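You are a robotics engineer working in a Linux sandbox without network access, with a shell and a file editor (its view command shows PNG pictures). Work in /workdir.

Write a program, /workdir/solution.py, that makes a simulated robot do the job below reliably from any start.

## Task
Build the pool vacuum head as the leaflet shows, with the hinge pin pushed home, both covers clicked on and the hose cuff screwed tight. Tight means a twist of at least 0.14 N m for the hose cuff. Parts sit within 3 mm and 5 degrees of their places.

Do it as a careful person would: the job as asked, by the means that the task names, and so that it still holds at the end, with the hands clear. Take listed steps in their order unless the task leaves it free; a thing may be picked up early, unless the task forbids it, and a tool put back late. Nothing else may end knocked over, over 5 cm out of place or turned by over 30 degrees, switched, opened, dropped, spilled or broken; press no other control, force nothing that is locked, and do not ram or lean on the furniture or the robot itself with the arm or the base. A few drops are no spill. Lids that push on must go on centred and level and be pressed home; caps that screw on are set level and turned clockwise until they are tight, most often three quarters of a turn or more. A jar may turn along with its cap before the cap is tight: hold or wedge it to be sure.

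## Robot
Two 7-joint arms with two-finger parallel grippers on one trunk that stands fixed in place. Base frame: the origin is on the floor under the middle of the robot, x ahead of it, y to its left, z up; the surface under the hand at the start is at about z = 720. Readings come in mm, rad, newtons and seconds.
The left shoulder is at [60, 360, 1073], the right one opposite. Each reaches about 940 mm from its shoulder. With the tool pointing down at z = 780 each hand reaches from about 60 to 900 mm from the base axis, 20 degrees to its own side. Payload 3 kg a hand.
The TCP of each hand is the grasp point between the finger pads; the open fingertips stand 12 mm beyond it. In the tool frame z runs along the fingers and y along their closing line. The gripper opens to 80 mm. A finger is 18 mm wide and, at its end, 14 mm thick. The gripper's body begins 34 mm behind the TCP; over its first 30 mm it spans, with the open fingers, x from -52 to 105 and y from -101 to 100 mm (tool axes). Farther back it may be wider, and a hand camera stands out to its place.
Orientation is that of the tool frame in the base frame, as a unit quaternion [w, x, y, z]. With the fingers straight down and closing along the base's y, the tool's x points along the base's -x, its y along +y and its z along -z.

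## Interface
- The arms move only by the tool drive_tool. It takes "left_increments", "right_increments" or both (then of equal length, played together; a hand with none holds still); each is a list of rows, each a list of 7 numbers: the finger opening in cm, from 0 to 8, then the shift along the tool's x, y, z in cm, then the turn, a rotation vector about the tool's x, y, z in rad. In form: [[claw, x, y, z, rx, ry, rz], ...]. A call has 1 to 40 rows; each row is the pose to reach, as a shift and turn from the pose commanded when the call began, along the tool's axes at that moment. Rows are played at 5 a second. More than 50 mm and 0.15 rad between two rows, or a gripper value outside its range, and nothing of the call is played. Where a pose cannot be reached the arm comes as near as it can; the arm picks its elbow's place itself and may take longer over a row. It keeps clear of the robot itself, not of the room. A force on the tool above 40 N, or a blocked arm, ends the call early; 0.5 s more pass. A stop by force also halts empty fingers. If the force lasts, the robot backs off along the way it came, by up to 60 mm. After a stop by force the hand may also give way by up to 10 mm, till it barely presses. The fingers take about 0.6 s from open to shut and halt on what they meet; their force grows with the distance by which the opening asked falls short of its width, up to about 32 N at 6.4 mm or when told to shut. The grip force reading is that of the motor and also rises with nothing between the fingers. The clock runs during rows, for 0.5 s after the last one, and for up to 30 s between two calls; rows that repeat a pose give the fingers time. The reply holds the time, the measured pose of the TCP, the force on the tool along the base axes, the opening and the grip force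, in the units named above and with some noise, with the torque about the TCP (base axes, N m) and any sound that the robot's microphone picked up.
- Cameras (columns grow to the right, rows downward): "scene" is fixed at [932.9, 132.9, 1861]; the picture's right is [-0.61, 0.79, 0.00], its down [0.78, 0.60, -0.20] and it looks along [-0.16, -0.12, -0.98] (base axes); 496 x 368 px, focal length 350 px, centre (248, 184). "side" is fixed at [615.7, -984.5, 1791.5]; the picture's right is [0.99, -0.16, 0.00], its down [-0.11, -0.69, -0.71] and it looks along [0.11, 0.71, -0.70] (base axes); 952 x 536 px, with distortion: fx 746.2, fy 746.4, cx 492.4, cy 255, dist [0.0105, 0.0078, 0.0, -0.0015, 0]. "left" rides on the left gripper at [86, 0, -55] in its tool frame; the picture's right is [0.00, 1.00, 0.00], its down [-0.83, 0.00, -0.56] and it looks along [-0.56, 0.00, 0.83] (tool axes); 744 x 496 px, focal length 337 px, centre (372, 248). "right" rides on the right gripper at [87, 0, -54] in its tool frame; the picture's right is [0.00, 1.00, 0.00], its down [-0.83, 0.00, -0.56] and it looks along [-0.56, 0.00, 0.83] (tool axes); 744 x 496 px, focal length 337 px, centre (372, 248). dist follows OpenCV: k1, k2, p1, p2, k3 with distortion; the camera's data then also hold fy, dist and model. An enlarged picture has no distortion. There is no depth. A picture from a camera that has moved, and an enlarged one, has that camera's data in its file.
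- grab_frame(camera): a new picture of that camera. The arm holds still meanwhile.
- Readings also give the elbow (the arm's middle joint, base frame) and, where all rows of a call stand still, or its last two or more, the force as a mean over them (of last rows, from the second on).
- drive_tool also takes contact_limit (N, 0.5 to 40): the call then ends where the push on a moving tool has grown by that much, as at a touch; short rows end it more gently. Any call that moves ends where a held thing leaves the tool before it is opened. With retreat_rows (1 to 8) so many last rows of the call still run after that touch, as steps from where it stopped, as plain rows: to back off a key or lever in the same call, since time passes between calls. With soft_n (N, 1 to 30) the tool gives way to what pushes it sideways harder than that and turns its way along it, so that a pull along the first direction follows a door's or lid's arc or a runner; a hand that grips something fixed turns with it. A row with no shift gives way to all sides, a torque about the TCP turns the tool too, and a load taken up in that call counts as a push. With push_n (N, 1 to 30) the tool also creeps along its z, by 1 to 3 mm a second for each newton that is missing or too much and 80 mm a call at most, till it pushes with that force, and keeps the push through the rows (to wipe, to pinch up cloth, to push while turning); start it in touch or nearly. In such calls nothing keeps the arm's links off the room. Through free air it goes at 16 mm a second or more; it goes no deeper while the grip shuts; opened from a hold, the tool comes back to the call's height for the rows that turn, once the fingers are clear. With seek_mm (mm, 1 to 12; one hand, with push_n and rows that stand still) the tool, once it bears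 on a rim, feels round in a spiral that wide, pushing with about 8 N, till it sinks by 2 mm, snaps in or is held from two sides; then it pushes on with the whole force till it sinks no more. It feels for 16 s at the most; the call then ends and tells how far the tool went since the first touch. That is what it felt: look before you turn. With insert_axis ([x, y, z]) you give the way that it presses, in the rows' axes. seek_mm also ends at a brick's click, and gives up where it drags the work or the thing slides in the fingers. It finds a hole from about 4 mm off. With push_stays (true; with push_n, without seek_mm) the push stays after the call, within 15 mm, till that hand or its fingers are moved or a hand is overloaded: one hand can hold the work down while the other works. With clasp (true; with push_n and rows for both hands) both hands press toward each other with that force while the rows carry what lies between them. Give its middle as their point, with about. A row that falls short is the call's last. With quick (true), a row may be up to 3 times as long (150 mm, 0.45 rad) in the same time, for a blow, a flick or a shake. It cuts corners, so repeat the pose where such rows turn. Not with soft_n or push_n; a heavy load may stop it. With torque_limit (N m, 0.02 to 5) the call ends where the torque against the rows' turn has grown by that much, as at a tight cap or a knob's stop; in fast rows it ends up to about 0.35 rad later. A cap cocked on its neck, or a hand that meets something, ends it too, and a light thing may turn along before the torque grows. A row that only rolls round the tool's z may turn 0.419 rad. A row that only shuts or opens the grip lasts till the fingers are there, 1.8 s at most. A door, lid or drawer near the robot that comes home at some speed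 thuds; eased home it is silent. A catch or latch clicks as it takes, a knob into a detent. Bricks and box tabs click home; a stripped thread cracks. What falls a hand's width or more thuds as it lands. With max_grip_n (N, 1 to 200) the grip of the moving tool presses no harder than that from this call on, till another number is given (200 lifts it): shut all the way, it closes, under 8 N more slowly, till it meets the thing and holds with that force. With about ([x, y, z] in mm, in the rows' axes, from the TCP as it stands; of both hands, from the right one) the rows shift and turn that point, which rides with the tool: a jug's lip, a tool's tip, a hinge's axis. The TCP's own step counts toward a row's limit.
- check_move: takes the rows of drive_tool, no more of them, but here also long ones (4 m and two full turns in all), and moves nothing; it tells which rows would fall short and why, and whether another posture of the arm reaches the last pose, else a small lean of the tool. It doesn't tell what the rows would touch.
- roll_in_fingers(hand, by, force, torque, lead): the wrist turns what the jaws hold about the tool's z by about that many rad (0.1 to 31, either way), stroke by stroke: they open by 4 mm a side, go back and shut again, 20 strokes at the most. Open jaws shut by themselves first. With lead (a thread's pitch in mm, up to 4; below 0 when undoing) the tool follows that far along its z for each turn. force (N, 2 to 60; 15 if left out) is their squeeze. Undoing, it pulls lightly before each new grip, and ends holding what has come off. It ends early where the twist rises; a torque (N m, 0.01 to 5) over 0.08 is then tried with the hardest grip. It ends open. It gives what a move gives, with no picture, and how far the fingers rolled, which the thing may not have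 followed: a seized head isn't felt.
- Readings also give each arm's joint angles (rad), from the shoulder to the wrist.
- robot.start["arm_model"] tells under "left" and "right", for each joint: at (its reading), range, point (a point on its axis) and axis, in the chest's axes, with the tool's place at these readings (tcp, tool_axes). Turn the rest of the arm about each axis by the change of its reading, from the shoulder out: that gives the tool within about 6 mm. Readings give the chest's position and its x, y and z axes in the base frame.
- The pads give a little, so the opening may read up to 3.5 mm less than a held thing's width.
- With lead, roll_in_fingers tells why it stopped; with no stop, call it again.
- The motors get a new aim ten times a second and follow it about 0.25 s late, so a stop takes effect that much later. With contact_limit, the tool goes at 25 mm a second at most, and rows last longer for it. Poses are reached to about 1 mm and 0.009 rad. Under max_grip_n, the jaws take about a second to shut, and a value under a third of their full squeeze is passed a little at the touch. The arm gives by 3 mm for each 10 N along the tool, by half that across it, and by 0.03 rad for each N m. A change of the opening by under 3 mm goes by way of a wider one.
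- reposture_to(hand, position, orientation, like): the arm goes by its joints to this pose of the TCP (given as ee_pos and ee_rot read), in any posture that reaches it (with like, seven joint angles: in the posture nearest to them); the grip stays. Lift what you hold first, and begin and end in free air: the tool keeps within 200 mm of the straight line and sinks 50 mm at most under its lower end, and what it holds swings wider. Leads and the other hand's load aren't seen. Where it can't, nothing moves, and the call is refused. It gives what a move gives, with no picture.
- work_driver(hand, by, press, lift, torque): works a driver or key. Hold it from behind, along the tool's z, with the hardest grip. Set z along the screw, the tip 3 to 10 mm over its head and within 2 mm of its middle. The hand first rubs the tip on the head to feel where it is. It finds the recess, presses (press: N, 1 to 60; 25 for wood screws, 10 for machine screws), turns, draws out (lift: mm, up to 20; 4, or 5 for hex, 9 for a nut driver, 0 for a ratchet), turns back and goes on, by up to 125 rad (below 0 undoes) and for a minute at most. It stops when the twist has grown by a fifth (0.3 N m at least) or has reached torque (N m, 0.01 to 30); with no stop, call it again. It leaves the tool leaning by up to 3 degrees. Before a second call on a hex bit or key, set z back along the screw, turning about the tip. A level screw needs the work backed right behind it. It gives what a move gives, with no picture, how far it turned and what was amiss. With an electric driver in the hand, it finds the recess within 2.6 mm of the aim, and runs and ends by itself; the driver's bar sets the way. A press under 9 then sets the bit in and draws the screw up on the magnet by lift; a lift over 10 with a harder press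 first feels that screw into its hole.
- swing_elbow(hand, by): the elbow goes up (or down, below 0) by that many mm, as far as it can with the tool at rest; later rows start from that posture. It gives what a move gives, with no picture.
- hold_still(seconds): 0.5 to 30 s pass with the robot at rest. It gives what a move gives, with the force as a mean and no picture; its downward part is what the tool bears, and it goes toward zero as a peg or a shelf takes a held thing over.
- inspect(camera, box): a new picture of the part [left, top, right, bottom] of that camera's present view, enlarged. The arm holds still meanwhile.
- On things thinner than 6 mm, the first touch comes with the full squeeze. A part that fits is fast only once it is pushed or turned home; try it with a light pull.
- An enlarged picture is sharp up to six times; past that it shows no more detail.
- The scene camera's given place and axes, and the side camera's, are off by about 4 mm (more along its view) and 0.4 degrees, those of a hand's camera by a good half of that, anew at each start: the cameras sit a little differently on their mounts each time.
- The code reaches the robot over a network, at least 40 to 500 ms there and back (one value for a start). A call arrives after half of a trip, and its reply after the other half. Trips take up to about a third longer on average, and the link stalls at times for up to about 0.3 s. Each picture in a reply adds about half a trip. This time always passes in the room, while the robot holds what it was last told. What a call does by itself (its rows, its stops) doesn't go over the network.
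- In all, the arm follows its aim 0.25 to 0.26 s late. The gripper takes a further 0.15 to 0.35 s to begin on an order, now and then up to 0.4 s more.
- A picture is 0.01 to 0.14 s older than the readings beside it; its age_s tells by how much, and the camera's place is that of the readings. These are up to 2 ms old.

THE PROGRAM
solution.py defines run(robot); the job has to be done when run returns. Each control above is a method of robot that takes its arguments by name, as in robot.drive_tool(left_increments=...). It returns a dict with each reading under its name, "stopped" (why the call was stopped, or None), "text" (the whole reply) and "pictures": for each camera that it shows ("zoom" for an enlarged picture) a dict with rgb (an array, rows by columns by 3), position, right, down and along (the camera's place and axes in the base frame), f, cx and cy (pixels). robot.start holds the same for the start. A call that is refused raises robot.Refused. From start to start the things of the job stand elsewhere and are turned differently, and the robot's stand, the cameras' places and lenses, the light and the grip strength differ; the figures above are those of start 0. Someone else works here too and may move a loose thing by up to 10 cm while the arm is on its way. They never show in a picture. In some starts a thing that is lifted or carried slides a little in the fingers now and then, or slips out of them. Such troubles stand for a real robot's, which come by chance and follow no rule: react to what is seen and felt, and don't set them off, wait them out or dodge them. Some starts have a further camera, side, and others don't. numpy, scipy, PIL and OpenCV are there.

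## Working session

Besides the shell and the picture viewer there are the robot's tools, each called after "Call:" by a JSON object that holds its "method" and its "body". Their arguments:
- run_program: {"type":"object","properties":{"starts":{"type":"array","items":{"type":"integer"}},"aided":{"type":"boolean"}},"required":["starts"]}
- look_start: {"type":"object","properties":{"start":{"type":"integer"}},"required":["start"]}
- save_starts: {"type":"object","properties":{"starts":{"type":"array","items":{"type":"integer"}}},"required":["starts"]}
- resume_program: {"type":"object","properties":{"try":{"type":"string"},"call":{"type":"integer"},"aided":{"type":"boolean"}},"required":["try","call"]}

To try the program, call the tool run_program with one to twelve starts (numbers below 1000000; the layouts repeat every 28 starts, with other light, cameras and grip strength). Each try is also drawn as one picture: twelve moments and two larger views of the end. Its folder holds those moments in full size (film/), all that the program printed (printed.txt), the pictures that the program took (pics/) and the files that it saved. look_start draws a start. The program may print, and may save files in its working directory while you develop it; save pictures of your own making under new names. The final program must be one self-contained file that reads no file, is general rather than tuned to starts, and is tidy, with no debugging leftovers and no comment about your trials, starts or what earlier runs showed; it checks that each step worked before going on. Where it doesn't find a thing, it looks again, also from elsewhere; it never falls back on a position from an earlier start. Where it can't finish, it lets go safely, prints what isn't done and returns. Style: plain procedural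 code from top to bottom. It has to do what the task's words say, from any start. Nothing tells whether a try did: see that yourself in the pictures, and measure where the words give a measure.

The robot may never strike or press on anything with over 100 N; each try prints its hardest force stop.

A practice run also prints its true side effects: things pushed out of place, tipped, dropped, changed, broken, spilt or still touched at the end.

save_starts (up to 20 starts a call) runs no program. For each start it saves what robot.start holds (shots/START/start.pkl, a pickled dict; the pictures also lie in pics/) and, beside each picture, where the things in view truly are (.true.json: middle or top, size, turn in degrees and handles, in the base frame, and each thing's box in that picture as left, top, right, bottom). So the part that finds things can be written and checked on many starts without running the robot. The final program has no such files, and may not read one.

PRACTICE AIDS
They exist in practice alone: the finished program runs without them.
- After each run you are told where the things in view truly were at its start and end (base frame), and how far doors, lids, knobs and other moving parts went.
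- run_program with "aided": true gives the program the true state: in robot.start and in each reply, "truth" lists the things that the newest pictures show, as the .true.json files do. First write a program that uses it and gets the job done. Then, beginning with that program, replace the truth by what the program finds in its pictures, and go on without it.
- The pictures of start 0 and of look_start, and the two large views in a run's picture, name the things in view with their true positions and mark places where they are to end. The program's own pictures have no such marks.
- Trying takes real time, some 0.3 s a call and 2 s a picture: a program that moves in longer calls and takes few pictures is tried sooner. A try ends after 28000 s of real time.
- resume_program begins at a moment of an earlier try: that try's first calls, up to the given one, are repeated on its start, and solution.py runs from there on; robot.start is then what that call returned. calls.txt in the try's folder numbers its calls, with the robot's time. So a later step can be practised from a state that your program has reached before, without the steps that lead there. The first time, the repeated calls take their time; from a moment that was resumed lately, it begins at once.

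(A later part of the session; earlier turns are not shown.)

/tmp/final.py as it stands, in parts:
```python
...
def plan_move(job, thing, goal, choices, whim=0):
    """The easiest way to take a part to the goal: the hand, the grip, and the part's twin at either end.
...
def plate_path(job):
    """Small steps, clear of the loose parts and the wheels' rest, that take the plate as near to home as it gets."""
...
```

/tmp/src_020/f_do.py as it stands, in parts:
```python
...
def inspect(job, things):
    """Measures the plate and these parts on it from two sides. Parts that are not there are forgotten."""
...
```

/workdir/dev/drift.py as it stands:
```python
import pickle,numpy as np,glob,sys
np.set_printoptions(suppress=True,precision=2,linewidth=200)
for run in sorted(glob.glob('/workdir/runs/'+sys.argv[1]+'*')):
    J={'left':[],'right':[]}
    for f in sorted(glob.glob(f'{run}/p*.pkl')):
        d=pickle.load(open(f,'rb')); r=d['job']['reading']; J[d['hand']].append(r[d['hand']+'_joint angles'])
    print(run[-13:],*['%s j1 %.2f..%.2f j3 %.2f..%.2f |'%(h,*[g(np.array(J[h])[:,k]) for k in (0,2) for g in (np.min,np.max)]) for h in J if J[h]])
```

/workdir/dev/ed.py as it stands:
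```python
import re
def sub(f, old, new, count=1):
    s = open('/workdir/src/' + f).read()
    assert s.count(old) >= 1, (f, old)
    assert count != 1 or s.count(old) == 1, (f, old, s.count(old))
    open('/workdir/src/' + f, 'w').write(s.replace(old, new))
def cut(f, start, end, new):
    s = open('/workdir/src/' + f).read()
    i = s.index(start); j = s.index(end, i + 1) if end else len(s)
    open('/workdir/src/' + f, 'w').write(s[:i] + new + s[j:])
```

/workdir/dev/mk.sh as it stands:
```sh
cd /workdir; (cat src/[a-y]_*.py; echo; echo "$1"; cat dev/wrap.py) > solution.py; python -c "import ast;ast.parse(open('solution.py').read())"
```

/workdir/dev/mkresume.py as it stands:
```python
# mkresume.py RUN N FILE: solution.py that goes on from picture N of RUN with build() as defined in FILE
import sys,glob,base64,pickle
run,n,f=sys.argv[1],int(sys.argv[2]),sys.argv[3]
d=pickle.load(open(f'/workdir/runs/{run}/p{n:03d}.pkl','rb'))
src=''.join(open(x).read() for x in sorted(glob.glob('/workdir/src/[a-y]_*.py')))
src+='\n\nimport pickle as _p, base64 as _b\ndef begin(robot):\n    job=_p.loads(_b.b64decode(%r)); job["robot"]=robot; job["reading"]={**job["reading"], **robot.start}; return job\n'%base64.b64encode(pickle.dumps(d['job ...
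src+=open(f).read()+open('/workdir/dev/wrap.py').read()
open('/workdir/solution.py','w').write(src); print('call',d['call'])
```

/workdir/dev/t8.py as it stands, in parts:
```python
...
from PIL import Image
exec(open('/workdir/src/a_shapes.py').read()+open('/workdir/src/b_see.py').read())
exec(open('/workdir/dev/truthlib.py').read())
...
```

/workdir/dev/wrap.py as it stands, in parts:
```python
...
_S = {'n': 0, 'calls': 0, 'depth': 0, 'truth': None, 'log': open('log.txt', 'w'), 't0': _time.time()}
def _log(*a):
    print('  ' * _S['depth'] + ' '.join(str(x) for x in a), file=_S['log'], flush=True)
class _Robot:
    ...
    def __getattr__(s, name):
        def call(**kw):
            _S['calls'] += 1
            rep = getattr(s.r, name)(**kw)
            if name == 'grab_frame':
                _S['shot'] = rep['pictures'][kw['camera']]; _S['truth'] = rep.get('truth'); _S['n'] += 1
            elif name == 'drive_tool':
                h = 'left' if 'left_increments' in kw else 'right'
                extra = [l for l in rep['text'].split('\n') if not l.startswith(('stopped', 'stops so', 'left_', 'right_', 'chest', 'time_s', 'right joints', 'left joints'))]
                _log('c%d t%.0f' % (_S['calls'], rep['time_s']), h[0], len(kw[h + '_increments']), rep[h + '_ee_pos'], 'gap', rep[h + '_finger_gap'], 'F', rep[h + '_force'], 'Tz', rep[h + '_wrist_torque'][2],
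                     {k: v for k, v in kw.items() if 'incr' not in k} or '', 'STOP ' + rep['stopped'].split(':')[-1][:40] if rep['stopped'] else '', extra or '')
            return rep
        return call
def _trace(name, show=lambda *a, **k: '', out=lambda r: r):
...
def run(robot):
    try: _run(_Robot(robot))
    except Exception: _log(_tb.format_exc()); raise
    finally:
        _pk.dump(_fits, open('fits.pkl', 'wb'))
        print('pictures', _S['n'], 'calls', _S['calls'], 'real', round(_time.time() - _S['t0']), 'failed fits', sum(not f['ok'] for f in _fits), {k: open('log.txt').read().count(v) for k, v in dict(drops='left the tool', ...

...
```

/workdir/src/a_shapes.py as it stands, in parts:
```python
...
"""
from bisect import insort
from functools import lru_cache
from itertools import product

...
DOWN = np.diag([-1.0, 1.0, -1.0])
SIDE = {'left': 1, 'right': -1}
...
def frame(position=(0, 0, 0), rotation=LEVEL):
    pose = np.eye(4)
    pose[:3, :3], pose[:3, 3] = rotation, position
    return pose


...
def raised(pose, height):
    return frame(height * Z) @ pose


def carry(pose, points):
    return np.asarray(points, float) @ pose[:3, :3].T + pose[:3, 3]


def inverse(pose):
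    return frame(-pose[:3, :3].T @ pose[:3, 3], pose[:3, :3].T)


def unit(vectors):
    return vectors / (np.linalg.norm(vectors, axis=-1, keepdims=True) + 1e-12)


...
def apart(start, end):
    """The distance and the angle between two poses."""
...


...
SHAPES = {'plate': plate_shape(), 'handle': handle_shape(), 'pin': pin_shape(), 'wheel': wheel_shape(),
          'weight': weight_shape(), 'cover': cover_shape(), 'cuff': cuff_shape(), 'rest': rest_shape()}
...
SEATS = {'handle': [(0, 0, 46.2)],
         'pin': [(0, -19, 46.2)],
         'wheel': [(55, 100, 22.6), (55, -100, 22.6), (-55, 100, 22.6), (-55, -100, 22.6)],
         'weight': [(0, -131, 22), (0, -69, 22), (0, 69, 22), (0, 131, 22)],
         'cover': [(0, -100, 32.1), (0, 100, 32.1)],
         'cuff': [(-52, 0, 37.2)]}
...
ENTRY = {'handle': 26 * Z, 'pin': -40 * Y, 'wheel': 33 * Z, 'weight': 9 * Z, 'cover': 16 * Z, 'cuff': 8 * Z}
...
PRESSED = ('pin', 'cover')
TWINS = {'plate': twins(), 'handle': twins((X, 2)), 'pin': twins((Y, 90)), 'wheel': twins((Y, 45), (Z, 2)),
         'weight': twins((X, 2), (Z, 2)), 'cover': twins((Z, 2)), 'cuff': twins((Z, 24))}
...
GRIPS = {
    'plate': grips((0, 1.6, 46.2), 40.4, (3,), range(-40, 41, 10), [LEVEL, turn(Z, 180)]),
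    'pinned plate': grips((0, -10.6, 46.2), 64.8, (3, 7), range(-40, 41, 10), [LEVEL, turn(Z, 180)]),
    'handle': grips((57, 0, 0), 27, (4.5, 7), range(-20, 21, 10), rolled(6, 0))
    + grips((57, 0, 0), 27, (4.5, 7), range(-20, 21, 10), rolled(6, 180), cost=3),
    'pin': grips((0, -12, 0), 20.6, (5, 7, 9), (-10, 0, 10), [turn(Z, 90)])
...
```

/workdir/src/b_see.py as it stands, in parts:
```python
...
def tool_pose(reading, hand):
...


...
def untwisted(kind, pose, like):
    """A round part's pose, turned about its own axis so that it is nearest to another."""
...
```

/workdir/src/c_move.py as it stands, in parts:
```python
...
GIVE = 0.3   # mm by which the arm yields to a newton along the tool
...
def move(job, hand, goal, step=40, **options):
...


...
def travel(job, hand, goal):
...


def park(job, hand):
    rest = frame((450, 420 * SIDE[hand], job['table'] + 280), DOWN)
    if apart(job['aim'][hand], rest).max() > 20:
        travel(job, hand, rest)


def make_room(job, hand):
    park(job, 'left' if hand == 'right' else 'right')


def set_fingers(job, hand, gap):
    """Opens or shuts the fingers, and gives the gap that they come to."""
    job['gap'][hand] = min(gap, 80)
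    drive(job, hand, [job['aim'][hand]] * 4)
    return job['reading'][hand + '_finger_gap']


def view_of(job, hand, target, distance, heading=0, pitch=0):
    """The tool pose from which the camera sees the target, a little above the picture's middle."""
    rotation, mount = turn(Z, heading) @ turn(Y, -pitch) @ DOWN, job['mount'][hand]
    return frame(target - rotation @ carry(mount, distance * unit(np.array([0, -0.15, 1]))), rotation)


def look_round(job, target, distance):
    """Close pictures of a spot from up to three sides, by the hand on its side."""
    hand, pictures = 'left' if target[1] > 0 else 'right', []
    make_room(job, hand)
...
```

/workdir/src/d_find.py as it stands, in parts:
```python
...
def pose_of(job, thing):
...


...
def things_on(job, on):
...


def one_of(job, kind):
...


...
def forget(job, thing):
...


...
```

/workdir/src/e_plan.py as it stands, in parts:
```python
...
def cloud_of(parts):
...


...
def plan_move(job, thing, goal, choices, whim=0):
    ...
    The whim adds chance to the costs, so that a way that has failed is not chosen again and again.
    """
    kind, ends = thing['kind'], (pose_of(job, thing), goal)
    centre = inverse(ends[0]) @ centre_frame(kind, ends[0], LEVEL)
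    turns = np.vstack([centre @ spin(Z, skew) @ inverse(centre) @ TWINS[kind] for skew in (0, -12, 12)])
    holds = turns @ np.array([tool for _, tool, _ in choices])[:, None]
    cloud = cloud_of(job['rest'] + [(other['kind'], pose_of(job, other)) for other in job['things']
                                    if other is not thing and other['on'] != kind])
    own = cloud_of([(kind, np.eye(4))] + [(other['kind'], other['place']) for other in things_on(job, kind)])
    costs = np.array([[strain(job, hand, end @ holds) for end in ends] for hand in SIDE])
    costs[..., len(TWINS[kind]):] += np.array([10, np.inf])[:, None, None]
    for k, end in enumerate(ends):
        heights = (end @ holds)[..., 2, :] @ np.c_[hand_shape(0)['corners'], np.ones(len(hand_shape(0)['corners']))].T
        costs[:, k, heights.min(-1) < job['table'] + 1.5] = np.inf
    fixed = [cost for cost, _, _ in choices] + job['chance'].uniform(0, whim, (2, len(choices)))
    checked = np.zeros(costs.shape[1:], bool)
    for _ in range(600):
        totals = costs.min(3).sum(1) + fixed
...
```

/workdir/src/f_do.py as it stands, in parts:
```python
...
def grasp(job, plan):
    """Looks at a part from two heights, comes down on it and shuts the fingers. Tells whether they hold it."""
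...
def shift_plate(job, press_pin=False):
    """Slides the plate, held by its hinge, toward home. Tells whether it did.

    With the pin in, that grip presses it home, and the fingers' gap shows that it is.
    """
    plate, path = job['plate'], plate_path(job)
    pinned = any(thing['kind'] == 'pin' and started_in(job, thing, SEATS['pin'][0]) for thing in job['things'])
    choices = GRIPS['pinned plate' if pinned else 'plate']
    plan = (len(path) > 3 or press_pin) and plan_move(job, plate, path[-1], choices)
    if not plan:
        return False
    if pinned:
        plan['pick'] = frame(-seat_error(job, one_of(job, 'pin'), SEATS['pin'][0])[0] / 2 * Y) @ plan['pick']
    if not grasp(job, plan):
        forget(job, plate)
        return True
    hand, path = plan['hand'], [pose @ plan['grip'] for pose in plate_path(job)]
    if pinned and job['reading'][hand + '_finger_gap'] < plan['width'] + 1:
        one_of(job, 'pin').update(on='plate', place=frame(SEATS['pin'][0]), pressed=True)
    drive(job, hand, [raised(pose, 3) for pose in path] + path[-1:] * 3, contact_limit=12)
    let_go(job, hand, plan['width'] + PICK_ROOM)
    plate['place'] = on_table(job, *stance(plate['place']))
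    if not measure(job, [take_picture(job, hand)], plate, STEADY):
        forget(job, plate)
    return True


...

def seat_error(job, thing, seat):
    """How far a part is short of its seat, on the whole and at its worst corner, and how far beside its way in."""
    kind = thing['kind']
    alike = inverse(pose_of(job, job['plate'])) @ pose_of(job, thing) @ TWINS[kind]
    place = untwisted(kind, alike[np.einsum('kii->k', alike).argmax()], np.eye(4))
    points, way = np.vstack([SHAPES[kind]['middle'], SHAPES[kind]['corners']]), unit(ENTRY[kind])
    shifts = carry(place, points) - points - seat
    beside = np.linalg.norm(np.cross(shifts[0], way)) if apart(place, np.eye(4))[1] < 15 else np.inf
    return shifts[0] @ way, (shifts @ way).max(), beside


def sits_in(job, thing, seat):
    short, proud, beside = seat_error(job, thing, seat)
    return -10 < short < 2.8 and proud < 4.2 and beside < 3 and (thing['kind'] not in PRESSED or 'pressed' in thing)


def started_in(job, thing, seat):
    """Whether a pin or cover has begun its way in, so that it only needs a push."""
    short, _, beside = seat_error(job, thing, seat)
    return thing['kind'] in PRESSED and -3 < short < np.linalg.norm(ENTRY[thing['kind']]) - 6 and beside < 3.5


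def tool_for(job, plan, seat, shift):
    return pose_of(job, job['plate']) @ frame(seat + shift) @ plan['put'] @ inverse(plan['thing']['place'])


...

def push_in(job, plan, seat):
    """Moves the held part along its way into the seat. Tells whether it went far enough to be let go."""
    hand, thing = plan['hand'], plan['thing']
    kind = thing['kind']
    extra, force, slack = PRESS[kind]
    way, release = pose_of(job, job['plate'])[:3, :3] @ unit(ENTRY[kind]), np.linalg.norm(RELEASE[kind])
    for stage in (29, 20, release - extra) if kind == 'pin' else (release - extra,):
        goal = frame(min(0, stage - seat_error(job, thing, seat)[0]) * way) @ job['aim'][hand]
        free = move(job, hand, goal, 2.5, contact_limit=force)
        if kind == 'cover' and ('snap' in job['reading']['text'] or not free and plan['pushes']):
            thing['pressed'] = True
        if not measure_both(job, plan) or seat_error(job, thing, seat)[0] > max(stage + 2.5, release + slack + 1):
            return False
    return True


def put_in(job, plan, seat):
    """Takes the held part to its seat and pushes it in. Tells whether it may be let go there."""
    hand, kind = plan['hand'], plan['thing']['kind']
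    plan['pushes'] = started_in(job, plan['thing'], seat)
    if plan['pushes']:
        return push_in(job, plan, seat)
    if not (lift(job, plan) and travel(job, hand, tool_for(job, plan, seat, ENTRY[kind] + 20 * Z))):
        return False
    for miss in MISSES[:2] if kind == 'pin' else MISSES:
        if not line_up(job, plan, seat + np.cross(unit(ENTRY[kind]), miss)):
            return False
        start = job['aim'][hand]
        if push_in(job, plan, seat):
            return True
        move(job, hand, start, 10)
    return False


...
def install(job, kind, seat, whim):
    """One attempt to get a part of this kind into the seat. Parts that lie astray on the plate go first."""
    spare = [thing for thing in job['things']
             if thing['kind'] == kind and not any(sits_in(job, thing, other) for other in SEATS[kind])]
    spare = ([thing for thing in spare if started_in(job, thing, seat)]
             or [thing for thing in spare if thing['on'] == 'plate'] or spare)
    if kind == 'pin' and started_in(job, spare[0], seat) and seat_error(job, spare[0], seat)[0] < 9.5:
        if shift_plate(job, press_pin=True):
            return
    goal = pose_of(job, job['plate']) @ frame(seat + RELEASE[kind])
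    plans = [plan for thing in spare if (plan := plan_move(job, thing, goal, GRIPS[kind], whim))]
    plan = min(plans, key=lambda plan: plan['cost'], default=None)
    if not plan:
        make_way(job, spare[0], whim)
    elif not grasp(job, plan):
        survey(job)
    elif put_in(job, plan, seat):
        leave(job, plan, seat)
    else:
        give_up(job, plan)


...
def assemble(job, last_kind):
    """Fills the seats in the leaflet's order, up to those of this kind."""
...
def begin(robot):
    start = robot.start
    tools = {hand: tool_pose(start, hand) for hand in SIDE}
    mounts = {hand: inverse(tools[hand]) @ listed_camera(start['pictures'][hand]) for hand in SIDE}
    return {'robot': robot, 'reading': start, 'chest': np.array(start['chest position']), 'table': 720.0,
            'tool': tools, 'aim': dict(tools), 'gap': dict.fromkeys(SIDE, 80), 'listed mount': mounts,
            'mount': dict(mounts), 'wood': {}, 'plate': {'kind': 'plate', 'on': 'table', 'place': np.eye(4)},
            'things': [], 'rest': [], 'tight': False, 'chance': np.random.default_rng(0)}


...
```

```bash
cd /workdir; cat > /tmp/e.py <<'E'
exec(open('/workdir/dev/ed.py').read())
cut('c_move.py', "def park(job, hand):", "def set_fingers", '''def park(job, hand):
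    """Takes the hand to its own side: back beside the trunk, or over the table if it holds something."""
    rest = frame((620 if things_on(job, hand) else 450, 420 * SIDE[hand], job['table'] + 280), DOWN)
    if apart(job['aim'][hand], rest).max() > 20:
        travel(job, hand, rest)


def unwind(job, hand):
    """Returns an arm whose elbow has drifted aside to the posture that it started in, where the robot allows."""
    robot = job['robot']
    if abs(job['reading'][hand + '_joint angles'][2]) > 0.7 and not things_on(job, hand):
        park(job, hand)
        with suppress(robot.Refused):
            job['reading'] = robot.reposture_to(hand=hand, position=list(job['reading'][hand + '_ee_pos']),
                                                orientation=list(job['reading'][hand + '_ee_rot']),
                                                like=job['posture'][hand])
            job['aim'][hand] = job['tool'][hand] = tool_pose(job['reading'], hand)


def make_room(job, hand):
    """Gets one arm ready for work, and the other out of its way."""
    park(job, 'left' if hand == 'right' else 'right')
    unwind(job, hand)


''')
sub('a_shapes.py', "from bisect import insort\n", "from bisect import insort\nfrom contextlib import suppress\n")
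sub('f_do.py', """'things': [], 'rest': [], 'tight': False, 'chance': np.random.default_rng(0)}""", """'posture': {hand: list(start[hand + '_joint angles']) for hand in SIDE},
            'things': [], 'rest': [], 'tight': False, 'chance': np.random.default_rng(0)}""")
cut('f_do.py', "def seat_error(", "def sits_in", '''def place_on_plate(job, thing):
    """A part's pose in the plate's frame, taking the twin that is turned least."""
    alike = inverse(pose_of(job, job['plate'])) @ pose_of(job, thing) @ TWINS[thing['kind']]
    return untwisted(thing['kind'], alike[np.einsum('kii->k', alike).argmax()], np.eye(4))


def seat_error(job, thing, seat):
    """How far a part is short of its seat, on the whole and at its worst corner, and how far beside its way in."""
    kind, place = thing['kind'], place_on_plate(job, thing)
    points, way = np.vstack([SHAPES[kind]['middle'], SHAPES[kind]['corners']]), unit(ENTRY[kind])
    shifts = carry(place, points) - points - seat
    beside = np.linalg.norm(np.cross(shifts[0], way)) if apart(place, np.eye(4))[1] < 15 else np.inf
    return shifts[0] @ way, (shifts @ way).max(), beside


''')
cut('f_do.py', "def started_in(", "def tool_for", '''def started_in(job, thing, seat):
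    """Whether a pin or cover has begun its way in, so that it only needs a push. A pin sags till it is through."""
    kind, (short, _, beside) = thing['kind'], seat_error(job, thing, seat)
    return kind in PRESSED and -3 < short < np.linalg.norm(ENTRY[kind]) - 6 and beside < (6 if kind == 'pin' else 3.5)


''')
sub('f_do.py', """def push_in(job, plan, seat):
""", '''def straighten(job, plan, seat):
    """Sets a held part that has begun its way in square to that way, at the depth that it has."""
    hand, thing, plate = plan['hand'], plan['thing'], pose_of(job, job['plate'])
    square = frame(seat + seat_error(job, thing, seat)[0] * unit(ENTRY[thing['kind']]))
    move(job, hand, plate @ square @ inverse(plate @ place_on_plate(job, thing)) @ job['tool'][hand], contact_limit=4)


def push_in(job, plan, seat):
''')
sub('f_do.py', """        goal = frame(min(0, stage - seat_error(job, thing, seat)[0]) * way) @ job['aim'][hand]
""", """        goal = frame(min(0, stage - seat_error(job, thing, seat)[0]) * way) @ job['aim'][hand]
        if kind == 'pin':   # it binds in the hole if it bears up or down
            goal = raised(goal, GIVE * job['reading'][hand + '_force'][2])
""")
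sub('f_do.py', """    if plan['pushes']:
        return push_in""", """    if plan['pushes']:
        straighten(job, plan, seat)
        return push_in""")
sub('e_plan.py', """    own = cloud_of([(kind, np.eye(4))] + [(other['kind'], other['place']) for other in things_on(job, kind)])
""", """    riders = [(other['kind'], other['place']) for other in things_on(job, kind) if other['kind'] != 'pin']
    own = cloud_of([(kind, np.eye(4))] + riders)
""")
sub('../dev/wrap.py', """            return rep
""", """            else: _log('c%d' % _S['calls'], name, kw, rep['text'].replace('\\n', ' | ')[:700])
            return rep
""")
sub('../dev/wrap.py', "short='out of reach'", "short='out of reach', repost='reposture_to'")
E
python /tmp/e.py; awk 'length>120{print FILENAME": "FNR": "length": "$0}' src/*.py
cat > /tmp/b.py <<'E'

_b0 = begin
def begin(robot):
    job = _b0(robot); job['posture'] = {'left': [0.115, -0.113, 0.086, 2.482, 0.014, 0.773, 0.19], 'right': [0.26, 0.07, 0.089, 2.066, -0.007, 1.005, 0.353]}; return job
def build(job):
    assemble(job, 'weight')
    inspect(job)
E
grep -n "p\[101\]\|p\[29\]\|p\[30, 31, 32\] pin" runs/028_start1008/log.txt | cut -c1-120; python dev/mkresume.py 028_start1008 101 /tmp/b.py
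```

```text
113:    p[29] plate table OK share 0.79* col 0.99 moved [ 0.4  0.  -0.3  0.  -0.   0. ]  
114:    p[29] pin plate FAIL share 0.32/0.31/0.35* col 0.78 moved [-0.   2.8 -0.3  0.   0.   0.1] place [  0.3 -34.   46
122:      p[30, 31, 32] pin plate OK share 0.37/0.74* col 0.81 moved [-0.1 -2.2 -4.   3.2 -0.  -1.2] place [  0.2 -36.2 
541:    p[101] plate table OK share 0.71* col 0.98 moved [ 0.1  1.3  0.1  0.   0.  -0.3]  
542:    p[101] wheel plate OK share 0.49/0.64* col 1.00 moved [-1.1 -0.6  1.7  0.1  0.   0.3] place [ -55.8 -100.2   23.
call 304
```

```bash
cd /workdir; cat > /tmp/e.py <<'E'
exec(open('/workdir/dev/ed.py').read())
cut('f_do.py', "    plate, path = job['plate'], plate_path(job)\n", "    if not grasp(job, plan):\n        forget(job, plate)", '''    plate, path, seat = job['plate'], plate_path(job), SEATS['pin'][0]
    pin = next((thing for thing in job['things'] if thing['kind'] == 'pin' and started_in(job, thing, seat)), None)
    short, choices = (seat_error(job, pin, seat)[0], GRIPS['pinned plate']) if pin else (0, GRIPS['plate'])
    plan = (len(path) > 3 or press_pin) and short < 9.5 and plan_move(job, plate, path[-1], choices)
    if not plan:
        return False
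    plan['pick'] = frame(-short / 2 * Y) @ plan['pick']
''')
sub('f_do.py', """    if pinned and job['reading'][hand + '_finger_gap'] < plan['width'] + 1:
        one_of(job, 'pin').update(on='plate', place=frame(SEATS['pin'][0]), pressed=True)
""", """    if pin and job['reading'][hand + '_finger_gap'] < plan['width'] + 1:
        pin.update(on='plate', place=frame(seat), pressed=True)
""")
sub('f_do.py', """    if kind == 'pin' and started_in(job, spare[0], seat) and seat_error(job, spare[0], seat)[0] < 9.5:
        if shift_plate(job, press_pin=True):
            return
""", """    if kind == 'pin' and started_in(job, spare[0], seat) and shift_plate(job, press_pin=True):
        return
""")
E
python /tmp/e.py; python dev/mkresume.py 028_start1008 101 /tmp/b.py
```

```text
call 304
```

Call:
{"method": "resume_program", "body": {"try": "028_start1008", "call": 304}}

```text
start 1008: the program ran to its end; ended at 752 s after 99 calls; force stops 0; side effects: none; picture: runs/029_start1008/film.png
truly, at the start (base frame, mm): vacuum head plate middle [746.0, 52.0, 749.0], turned -75.0 degrees; pole handle middle [704.0, -162.0, 733.0], turned -80.0 degrees; hinge pin middle [592.0, -199.0, 730.0], turned -103.0 degrees; vacuum head wheel middle [831.0, -213.0, 748.0], turned -77.0 degrees; ballast weight middle [641.0, 452.0, 728.0], turned -118.0 degrees; vacuum head wheel middle [844.0, -271.0, 748.0], turned -77.0 degrees; ballast weight middle [674.0, 377.0, 728.0], turned -92.0 degrees; vacuum head wheel middle [855.0, -330.0, 748.0], turned -77.0 degrees; ballast weight middle [618.0, 330.0, 728.0], turned -69.0 degrees; vacuum head wheel middle [871.0, -388.0, 748.0], turned -77.0 degrees; ballast weight middle [641.0, 261.0, 728.0],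 turned -62.0 degrees; wheel cover middle [883.0, 405.0, 730.0], turned -93.0 degrees; wheel cover middle [815.0, 290.0, 730.0], turned -90.0 degrees; hose cuff middle [699.0, -285.0, 748.0], turned -81.0 degrees; wheel rest middle [850.0, -301.0, 725.0], turned -77.0 degrees; slotted lateral middle [761.0, -552.0, 734.0], turned -87.0 degrees
truly, at the end (base frame, mm): vacuum head plate middle [655.0, -8.0, 749.0], turned -91.0 degrees; pole handle middle [714.0, -8.0, 766.0], turned -91.0 degrees; hinge pin middle [655.0, -22.0, 766.0], turned -91.0 degrees; vacuum head wheel middle [831.0, -213.0, 748.0], turned -77.0 degrees; ballast weight middle [654.0, -139.0, 742.0], turned -91.0 degrees; vacuum head wheel middle [711.0, 91.0, 743.0], turned -91.0 degrees; ballast weight middle [656.0, 62.0, 742.0], turned -90.0 degrees; vacuum head wheel middle [855.0, -331.0, 748.0], turned -77.0 degrees; ballast weight middle [657.0, 124.0, 742.0], turned -90.0 degrees; vacuum head wheel middle [871.0, -388.0, 748.0], turned -77.0 degrees; ballast weight middle [655.0, -77.0, 742.0], turned -91.0 degrees; wheel cover middle [883.0, 405.0, 730.0], turned -93.0 degrees; wheel cover middle [815.0, 290.0, 730.0], turned -90.0 degrees; hose cuff middle [699.0, -285.0, 748.0], turned -81.0 degrees; slotted lateral middle [761.0, -552.0, 734.0], turned -87.0 degrees; slotted lateral middle [751.0, -618.0, 734.0], turned -92.0 degrees
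pictures 32 calls 99 real 371 failed fits 3 {'drops': 0, 'surveys': 0, 'inspects': 1, 'installs': 4, 'aside': 0, 'pushes': 6, 'giveup': 0, 'short': 0, 'repost': 1, 'tumbled': 0}
```

```bash
cd /workdir; L=runs/029_start1008/log.txt; head -16 $L | cut -c1-900; grep FAIL $L | cut -c1-170; python dev/drift.py 029
```

```text
> install ('weight', (0, -131, 22), 0, 'real 244 s')
  > grasp 
    plan weight [642.6 451.3 727.8] left cost 5.0 grip [  0.   0. -11.   0.   0.   0.]
    c1 t591 r 14 [448.2, -417.2, 1023.2] gap 69.9 F [-0.5, 0.1, 0.0] Tz -0.01   
    c2 reposture_to {'hand': 'left', 'position': [446.5, 422.7, 997.9], 'orientation': [0.001, -0.001, 1.0, -0.001], 'like': [0.115, -0.113, 0.086, 2.482, 0.014, 0.773, 0.19]} time_s: 593.8 | left_ee_pos: [446.5, 422.6, 997.6] | left_ee_rot: [0.001, 0.0, 1.0, -0.002] | left_force: [-0.3, 0.1, 0.7] | left_wrist_torque: [-0.01, -0.03, -0.01] | left_finger_gap: 54.5 | left_gripper_force: 0.1 | left_joint angles: [-0.07, -0.375, -0.094, 2.669, -0.042, 0.846, -0.129] | left_elbow: [21.6, 367.2, 1396.4] | right_ee_pos: [448.2, -417.2, 1023.3] | right_ee_rot: [0.0, 0.002, 1.0, -0.003] | right_force: [0.0, -0.1, 0.5] | right_wrist_torque: [0.0, -0.02, 0.01] | right_finger_gap: 69.9 | right_gripper_force: 0.0 | right_joint angles: [0.049, -0.422, -0.192, 2.63, -0.105, 0.93, -0.059] | right_elbow: [7.8, -379.7, 1395.6] | chest position: [0.1, -0.1, 1073.0] | chest axes: [[1
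    c3 t596 l 10 [642.1, 451.0, 826.8] gap 33.6 F [-0.7, -0.1, 0.0] Tz -0.01   
    p[1] weight table OK share 0.74* col 1.00 moved [ 0.3 -0.7 -0.   0.  -0.   0.5]  
    c5 t598 l 4 [643.5, 452.5, 758.8] gap 33.6 F [0.2, 0.0, -0.7] Tz -0.02   
    p[2] weight table OK share 1.00* col 1.00 moved [-0.2  0.2 -0.   0.  -0.  -0.8]  
    c7 t600 l 3 [643.3, 452.6, 757.8] gap 33.6 F [0.0, 0.2, 0.2] Tz 0.02   
    c8 t602 l 3 [642.3, 452.3, 738.4] gap 33.6 F [0.6, -0.3, 0.3] Tz 0.01 {'contact_limit': 5}  
    c9 t604 l 4 [642.3, 452.3, 738.5] gap 19.6 F [-0.1, -0.8, -1.2] Tz -0.03   
  < grasp True
  > put_in 
    c10 t605 l 5 [642.2, 452.3, 755.0] gap 19.6 F [0.0, 0.3, -1.0] Tz 0.01   
    c11 t610 l 22 [654.2, -138.5, 779.7] gap 19.6 F [-0.1, -0.3, -0.9] Tz -0.01   
  p[30, 31, 32] wheel plate FAIL share 0.30/0.35* col 1.00 moved [ 0.3 -0.5 -8.4 -7.3 -0.  -1.4] place [-54.7 -99.6  21.8] 
  p[30, 31, 32] wheel plate FAIL share 0.25/0.27* col 0.99 moved [  0.7  -1.4 -10.7   4.    0.    2.3] place [-55.1  99.4  23.7] 
  p[30, 31, 32] wheel plate FAIL share 0.22/0.25* col 0.96 moved [-1.7  0.8 -3.3 -7.2 -0.  -3.7] place [  55.7 -101.2   22.8] 
029_start1008 left j1 -0.10..0.73 j3 -0.18..0.23 | right j1 0.08..0.47 j3 0.12..0.50 |
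```

View /workdir/runs/029_start1008/film.png

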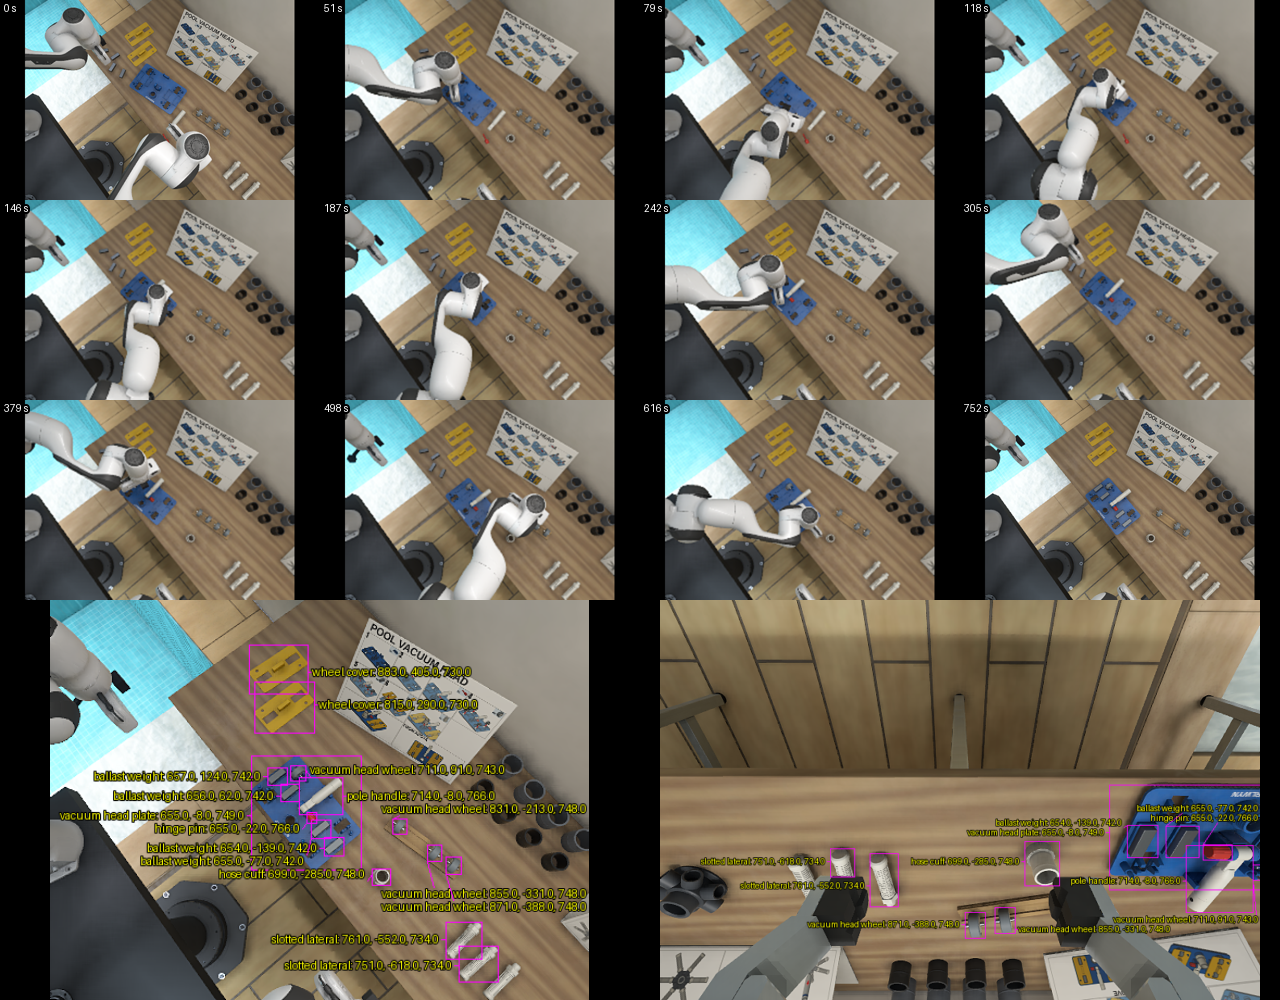

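```bash
cd /workdir; grep -H "left the tool" runs/02[78]_*/log.txt | sed -e 's/runs\///; s/\/log.txt: */ /; s/F \[.*Tz//' | cut -c1-150; sh dev/mk.sh "_DROP={str(k):['plate'] for k in np.random.default_rng().choice(list(SEATS),2,replace=False)}; print(list(_DROP))"
```

```text
027_start11 c186 t352 l 6 [659.9, -139.2, 766.9] gap 26.3  -0.01  STOP  the held thing left the tool; the comma 
027_start13 c194 t415 l 16 [670.2, 154.6, 811.9] gap 0.0  0.04  STOP  the held thing left the tool; the comma 
027_start14 c216 t423 l 5 [620.2, 207.5, 755.2] gap 0.2  0.03  STOP  the held thing left the tool; the comma 
027_start19 c171 t355 r 13 [754.7, -168.9, 839.6] gap 0.3  0.0  STOP  the held thing left the tool; the comma 
027_start20 c349 t670 l 21 [771.4, 304.0, 815.8] gap 0.2  0.01  STOP  the held thing left the tool; the comma 
027_start8 c244 t468 l 12 [660.0, 115.2, 807.9] gap 0.0  0.01  STOP  the held thing left the tool; the comma 
028_start1008 c412 t819 l 19 [644.2, 458.8, 766.6] gap 0.2  0.01  STOP  the held thing left the tool; the comma 
028_start1018 c267 t540 l 13 [665.6, 120.2, 786.8] gap 0.1  0.02  STOP  the held thing left the tool; the comma 
028_start1024 c177 t381 r 16 [641.7, -181.8, 835.6] gap 0.0  0.01  STOP  the held thing left the tool; the comma 
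028_start1024 c245 t522 l 17 [633.9, 190.2, 815.5] gap 0.2  0.0  STOP  the held thing left the tool; the comma 
028_start1024 c402 t853 r 15 [708.0, -185.4, 838.4] gap 0.0  -0.02  STOP  the held thing left the tool; the comma 
```

Call:
{"method": "run_program", "body": {"starts": [1008,2,3,5,6,7], "aided": true}}

```text
start 1008: the program ran to its end; ended at 1097 s after 526 calls; force stops 0; side effects: none; picture: runs/030_start1008/film.png
truly, at the start (base frame, mm): vacuum head plate middle [746.0, 52.0, 749.0], turned -75.0 degrees; pole handle middle [704.0, -162.0, 733.0], turned -80.0 degrees; hinge pin middle [592.0, -199.0, 730.0], turned -103.0 degrees; vacuum head wheel middle [831.0, -213.0, 748.0], turned -77.0 degrees; ballast weight middle [641.0, 452.0, 728.0], turned -118.0 degrees; vacuum head wheel middle [844.0, -271.0, 748.0], turned -77.0 degrees; ballast weight middle [674.0, 377.0, 728.0], turned -92.0 degrees; vacuum head wheel middle [855.0, -330.0, 748.0], turned -77.0 degrees; ballast weight middle [618.0, 330.0, 728.0], turned -69.0 degrees; vacuum head wheel middle [871.0, -388.0, 748.0], turned -77.0 degrees; ballast weight middle [641.0, 261.0, 728.0], turned -62.0 degrees; wheel cover middle [883.0, 405.0, 730.0], turned -93.0 degrees; wheel cover middle [815.0, 290.0, 730.0], turned -90.0 degrees; hose cuff middle [699.0, -285.0, 748.0], turned -81.0 degrees; wheel rest middle [850.0, -301.0, 725.0], turned -77.0 degrees; slotted lateral middle [761.0, -552.0, 734.0], turned -87.0 degrees
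truly, at the end (base frame, mm): vacuum head plate middle [659.0, -15.0, 749.0], turned -93.0 degrees; pole handle middle [717.0, -19.0, 766.0], turned 86.0 degrees; hinge pin middle [658.0, -30.0, 765.0], turned -93.0 degrees; vacuum head wheel middle [709.0, -118.0, 743.0], turned -93.0 degrees; ballast weight middle [652.0, -146.0, 742.0], turned -93.0 degrees; vacuum head wheel middle [719.0, 81.0, 743.0], turned -93.0 degrees; ballast weight middle [663.0, 54.0, 742.0], turned -93.0 degrees; vacuum head wheel middle [609.0, 87.0, 743.0], turned -93.0 degrees; ballast weight middle [666.0, 116.0, 742.0], turned -93.0 degrees; vacuum head wheel middle [598.0, -112.0, 743.0], turned -93.0 degrees; wheel cover middle [664.0, 85.0, 763.0], turned -93.0 degrees; wheel cover middle [653.0, -115.0, 763.0], turned -93.0 degrees; hose cuff middle [607.0, -12.0, 778.0], turned 125.0 degrees; slotted lateral middle [761.0, -552.0, 734.0], turned -87.0 degrees; slotted lateral middle [751.0, -618.0, 734.0], turned -92.0 degrees
['weight', 'handle']
pictures 156 calls 526 real 1212 failed fits 6 {'drops': 0, 'surveys': 3, 'inspects': 4, 'installs': 22, 'aside': 6, 'pushes': 14, 'giveup': 2, 'short': 1, 'repost': 0, 'tumbled': 5}

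start 2: the program ran to its end; ended at 1708 s after 726 calls; force stops 0; side effects: none; picture: runs/030_start2/film.png
truly, at the start (base frame, mm): vacuum head plate middle [793.0, 43.0, 749.0], turned -85.0 degrees; pole handle middle [672.0, -161.0, 733.0], turned -78.0 degrees; hinge pin middle [610.0, -302.0, 730.0], turned -105.0 degrees; vacuum head wheel middle [810.0, -215.0, 748.0], turned -77.0 degrees; ballast weight middle [617.0, 452.0, 728.0], turned -100.0 degrees; vacuum head wheel middle [823.0, -274.0, 748.0], turned -77.0 degrees; ballast weight middle [634.0, 361.0, 728.0], turned -102.0 degrees; vacuum head wheel middle [835.0, -333.0, 748.0], turned -77.0 degrees; ballast weight middle [630.0, 308.0, 728.0], turned -75.0 degrees; vacuum head wheel middle [850.0, -391.0, 748.0], turned -77.0 degrees; ballast weight middle [607.0, 234.0, 728.0], turned -70.0 degrees; wheel cover middle [806.0, 425.0, 730.0], turned -99.0 degrees; wheel cover middle [815.0, 284.0, 730.0], turned -95.0 degrees; hose cuff middle [698.0, -254.0, 748.0], turned -67.0 degrees
truly, at the end (base frame, mm): vacuum head plate middle [660.0, -3.0, 749.0], turned -89.0 degrees; pole handle middle [719.0, -2.0, 766.0], turned -89.0 degrees; hinge pin middle [660.0, -18.0, 766.0], turned -90.0 degrees; vacuum head wheel middle [604.0, 97.0, 743.0], turned -90.0 degrees; ballast weight middle [662.0, -135.0, 742.0], turned -89.0 degrees; vacuum head wheel middle [716.0, -103.0, 743.0], turned -89.0 degrees; ballast weight middle [658.0, 128.0, 742.0], turned -89.0 degrees; vacuum head wheel middle [713.0, 99.0, 743.0], turned -89.0 degrees; ballast weight middle [659.0, 65.0, 742.0], turned -89.0 degrees; vacuum head wheel middle [606.0, -104.0, 743.0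], turned -90.0 degrees; ballast weight middle [661.0, -72.0, 742.0], turned -89.0 degrees; wheel cover middle [662.0, -103.0, 763.0], turned -89.0 degrees; wheel cover middle [659.0, 97.0, 763.0], turned -89.0 degrees; hose cuff middle [608.0, -4.0, 778.0], turned 137.0 degrees; slotted lateral middle [761.0, -552.0, 734.0], turned -87.0 degrees; slotted lateral middle [751.0, -618.0, 734.0], turned -92.0 degrees
['cover', 'weight']
pictures 261 calls 726 real 2074 failed fits 43 {'drops': 0, 'surveys': 5, 'inspects': 4, 'installs': 17, 'aside': 0, 'pushes': 14, 'giveup': 3, 'short': 1, 'repost': 4, 'tumbled': 41}

start 3: the program ran to its end; ended at 1656 s after 576 calls; force stops 0; side effects: none; picture: runs/030_start3/film.png
truly, at the start (base frame, mm): vacuum head plate middle [741.0, 26.0, 749.0], turned -89.0 degrees; pole handle middle [648.0, -188.0, 733.0], turned -66.0 degrees; hinge pin middle [604.0, -304.0, 730.0], turned -64.0 degrees; vacuum head wheel middle [847.0, -189.0, 748.0], turned -96.0 degrees; ballast weight middle [619.0, 473.0, 728.0], turned -109.0 degrees; vacuum head wheel middle [841.0, -248.0, 748.0], turned -96.0 degrees; ballast weight middle [646.0, 359.0, 728.0], turned -96.0 degrees; vacuum head wheel middle [833.0, -308.0, 748.0], turned -96.0 degrees; ballast weight middle [670.0, 306.0, 728.0], turned -82.0 degrees; vacuum head wheel middle [830.0, -368.0, 748.0], turned -96.0 degrees; ballast weight middle [682.0, 238.0, 728.0], turned -66.0 degrees; wheel cover middle [892.0, 448.0, 730.0], turned -72.0 degrees; wheel cover middle [823.0, 292.0, 730.0], turned -85.0 degrees; hose cuff middle [719.0, -334.0, 748.0], turned -66.0 degrees
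truly, at the end (base frame, mm): vacuum head plate middle [663.0, -13.0, 749.0], turned -90.0 degrees; pole handle middle [721.0, -12.0, 766.0], turned -90.0 degrees; hinge pin middle [662.0, -27.0, 765.0], turned -90.0 degrees; vacuum head wheel middle [607.0, -112.0, 743.0], turned -90.0 degrees; ballast weight middle [662.0, -143.0, 742.0], turned -90.0 degrees; vacuum head wheel middle [608.0, 87.0, 743.0], turned -90.0 degrees; ballast weight middle [663.0, 57.0, 742.0], turned -90.0 degrees; vacuum head wheel middle [718.0, -113.0, 743.0], turned -90.0 degrees; ballast weight middle [663.0, 118.0, 742.0], turned -90.0 degrees; vacuum head wheel middle [718.0, 88.0, 743.0], turned -90.0 degrees; ballast weight middle [663.0, -81.0, 742.0], turned -90.0 degrees; wheel cover middle [663.0, 87.0, 763.0], turned -90.0 degrees; wheel cover middle [662.0, -113.0, 763.0], turned -90.0 degrees; hose cuff middle [627.0, -49.0, 767.0], turned -2.0 degrees; slotted lateral middle [761.0, -552.0, 734.0], turned -87.0 degrees; slotted lateral middle [751.0, -618.0, 734.0], turned -92.0 degrees
['cuff', 'pin']
Not done: the cuff does not go into its seat. Left to do: fit a cuff, tighten the cuff.
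pictures 189 calls 576 real 2338 failed fits 7 {'drops': 0, 'surveys': 14, 'inspects': 14, 'installs': 28, 'aside': 13, 'pushes': 13, 'giveup': 2, 'short': 0, 'repost': 18, 'tumbled': 6}

start 5: the program ran to its end; ended at 510 s after 208 calls; force stops 0; side effects: vac pin on the floor; picture: runs/030_start5/film.png
truly, at the start (base frame, mm): vacuum head plate middle [747.0, 54.0, 749.0], turned -84.0 degrees; pole handle middle [705.0, -187.0, 733.0], turned -107.0 degrees; hinge pin middle [605.0, -180.0, 730.0], turned -94.0 degrees; vacuum head wheel middle [827.0, -167.0, 748.0], turned -88.0 degrees; ballast weight middle [616.0, 475.0, 728.0], turned -73.0 degrees; vacuum head wheel middle [830.0, -227.0, 748.0], turned -88.0 degrees; ballast weight middle [632.0, 420.0, 728.0], turned -89.0 degrees; vacuum head wheel middle [830.0, -287.0, 748.0], turned -88.0 degrees; ballast weight middle [651.0, 367.0, 728.0], turned -77.0 degrees; vacuum head wheel middle [834.0, -347.0, 748.0], turned -88.0 degrees; ballast weight middle [634.0, 299.0, 728.0], turned -101.0 degrees; wheel cover middle [822.0, 430.0, 730.0], turned -67.0 degrees; wheel cover middle [802.0, 285.0, 730.0], turned -85.0 degrees; hose cuff middle [727.0, -296.0, 748.0], turned -104.0 degrees; wheel rest middle [830.0, -257.0, 725.0], turned -88.0 degrees; slotted lateral middle [761.0, -552.0, 734.0], turned -87.0 degrees
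truly, at the end (base frame, mm): vacuum head plate middle [674.0, 39.0, 749.0], turned -97.0 degrees; pole handle middle [733.0, 32.0, 766.0], turned -97.0 degrees; hinge pin middle [240.0, 236.0, 10.0], turned -125.0 degrees; vacuum head wheel middle [827.0, -167.0, 748.0], turned -88.0 degrees; ballast weight middle [616.0, 475.0, 728.0], turned -73.0 degrees; vacuum head wheel middle [830.0, -227.0, 748.0], turned -88.0 degrees; ballast weight middle [632.0, 420.0, 728.0], turned -89.0 degrees; vacuum head wheel middle [830.0, -287.0, 748.0], turned -88.0 degrees; ballast weight middle [651.0, 367.0, 728.0], turned -77.0 degrees; vacuum head wheel middle [834.0, -347.0, 748.0], turned -88.0 degrees; ballast weight middle [634.0, 299.0, 728.0], turned -101.0 degrees; wheel cover middle [822.0, 430.0, 730.0], turned -67.0 degrees; wheel cover middle [802.0, 285.0, 730.0], turned -85.0 degrees; hose cuff middle [727.0, -296.0, 748.0], turned -104.0 degrees; slotted lateral middle [761.0, -552.0, 734.0], turned -87.0 degrees; slotted lateral middle [751.0, -618.0, 734.0], turned -92.0 degrees
['wheel', 'cover']
Not done: cannot find the pin. Left to do: fit a pin, fit a wheel, fit a wheel, fit a wheel, fit a wheel, fit a weight, fit a weight, fit a weight, fit a weight, fit a cover, fit a cover, fit a cuff, tighten the cuff.
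pictures 79 calls 208 real 493 failed fits 23 {'drops': 1, 'surveys': 6, 'inspects': 4, 'installs': 2, 'aside': 0, 'pushes': 1, 'giveup': 1, 'short': 1, 'repost': 3, 'tumbled': 0}

start 6: the program ran to its end; ended at 879 s after 238 calls; force stops 0; side effects: none; picture: runs/030_start6/film.png
truly, at the start (base frame, mm): vacuum head plate middle [741.0, 59.0, 749.0], turned -81.0 degrees; pole handle middle [648.0, -169.0, 733.0], turned -67.0 degrees; hinge pin middle [602.0, -309.0, 730.0], turned -65.0 degrees; vacuum head wheel middle [930.0, -213.0, 748.0], turned -114.0 degrees; ballast weight middle [649.0, 430.0, 728.0], turned -75.0 degrees; vacuum head wheel middle [906.0, -268.0, 748.0], turned -114.0 degrees; ballast weight middle [629.0, 384.0, 728.0], turned -80.0 degrees; vacuum head wheel middle [880.0, -322.0, 748.0], turned -114.0 degrees; ballast weight middle [626.0, 326.0, 728.0], turned -94.0 degrees; vacuum head wheel middle [858.0, -378.0, 748.0], turned -114.0 degrees; ballast weight middle [611.0, 279.0, 728.0], turned -90.0 degrees; wheel cover middle [811.0, 455.0, 730.0], turned -103.0 degrees; wheel cover middle [807.0, 296.0, 730.0], turned -90.0 degrees; hose cuff middle [694.0, -256.0, 748.0], turned -106.0 degrees; wheel rest middle [893.0, -295.0, 725.0], turned -114.0 degrees; slotted lateral middle [761.0, -552.0, 734.0], turned -87.0 degrees
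truly, at the end (base frame, mm): vacuum head plate middle [659.0, -8.0, 749.0], turned -89.0 degrees; pole handle middle [718.0, -7.0, 766.0], turned -89.0 degrees; hinge pin middle [651.0, -33.0, 744.0], turned -179.0 degrees; vacuum head wheel middle [930.0, -213.0, 748.0], turned -114.0 degrees; ballast weight middle [649.0, 430.0, 728.0], turned -75.0 degrees; vacuum head wheel middle [906.0, -268.0, 748.0], turned -114.0 degrees; ballast weight middle [629.0, 384.0, 728.0], turned -80.0 degrees; vacuum head wheel middle [880.0, -322.0, 748.0], turned -114.0 degrees; ballast weight middle [626.0, 326.0, 728.0], turned -94.0 degrees; vacuum head wheel middle [858.0, -378.0, 748.0], turned -114.0 degrees; ballast weight middle [611.0, 279.0, 728.0], turned -90.0 degrees; wheel cover middle [811.0, 455.0, 730.0], turned -103.0 degrees; wheel cover middle [807.0, 296.0, 730.0], turned -90.0 degrees; hose cuff middle [694.0, -256.0, 748.0], turned -106.0 degrees; slotted lateral middle [761.0, -552.0, 734.0], turned -87.0 degrees; slotted lateral middle [751.0, -618.0, 734.0], turned -92.0 degrees
['cover', 'pin']
Not done: the pin does not go into its seat. Left to do: fit a pin, fit a wheel, fit a wheel, fit a wheel, fit a wheel, fit a weight, fit a weight, fit a weight, fit a weight, fit a cover, fit a cover, fit a cuff, tighten the cuff.
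pictures 84 calls 238 real 1978 failed fits 44 {'drops': 0, 'surveys': 12, 'inspects': 11, 'installs': 13, 'aside': 11, 'pushes': 1, 'giveup': 1, 'short': 1, 'repost': 9, 'tumbled': 1}

start 7: the program ran to its end; ended at 1997 s after 878 calls; force stops 0; side effects: none; picture: runs/030_start7/film.png
truly, at the start (base frame, mm): vacuum head plate middle [789.0, 45.0, 749.0], turned -102.0 degrees; pole handle middle [671.0, -185.0, 733.0], turned -83.0 degrees; hinge pin middle [669.0, -314.0, 730.0], turned -82.0 degrees; vacuum head wheel middle [821.0, -225.0, 748.0], turned -87.0 degrees; ballast weight middle [616.0, 428.0, 728.0], turned -102.0 degrees; vacuum head wheel middle [824.0, -285.0, 748.0], turned -87.0 degrees; ballast weight middle [650.0, 383.0, 728.0], turned -80.0 degrees; vacuum head wheel middle [825.0, -345.0, 748.0], turned -87.0 degrees; ballast weight middle [613.0, 311.0, 728.0], turned -88.0 degrees; vacuum head wheel middle [830.0, -405.0, 748.0], turned -87.0 degrees; ballast weight middle [608.0, 219.0, 728.0], turned -92.0 degrees; wheel cover middle [802.0, 460.0, 730.0], turned -105.0 degrees; wheel cover middle [803.0, 305.0, 730.0], turned -108.0 degrees; hose cuff middle [746.0, -320.0, 748.0], turned -125.0 degrees
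truly, at the end (base frame, mm): vacuum head plate middle [653.0, -9.0, 749.0], turned -91.0 degrees; pole handle middle [711.0, -9.0, 766.0], turned -89.0 degrees; hinge pin middle [652.0, -23.0, 766.0], turned -91.0 degrees; vacuum head wheel middle [597.0, -109.0, 743.0], turned -91.0 degrees; ballast weight middle [651.0, -140.0, 742.0], turned -91.0 degrees; vacuum head wheel middle [599.0, 90.0, 743.0], turned -90.0 degrees; ballast weight middle [653.0, 121.0, 742.0], turned -91.0 degrees; vacuum head wheel middle [706.0, -110.0, 743.0], turned -91.0 degrees; ballast weight middle [653.0, 60.0, 742.0], turned -91.0 degrees; vacuum head wheel middle [709.0, 90.0, 743.0], turned -91.0 degrees; ballast weight middle [651.0, -78.0, 742.0], turned -91.0 degrees; wheel cover middle [665.0, -109.0, 775.0], turned -91.0 degrees; wheel cover middle [803.0, 305.0, 730.0], turned -108.0 degrees; hose cuff middle [746.0, -320.0, 748.0], turned -125.0 degrees; slotted lateral middle [761.0, -552.0, 734.0], turned -87.0 degrees; slotted lateral middle [751.0, -618.0, 734.0], turned -92.0 degrees
['handle', 'cover']
Not done: cannot find the wheel and the weight and the cover. Left to do: fit a wheel, fit a wheel, fit a weight, fit a weight, fit a cover, fit a cover, fit a cuff, tighten the cuff.
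pictures 335 calls 878 real 2072 failed fits 58 {'drops': 0, 'surveys': 6, 'inspects': 7, 'installs': 16, 'aside': 2, 'pushes': 14, 'giveup': 2, 'short': 0, 'repost': 18, 'tumbled': 57}
```

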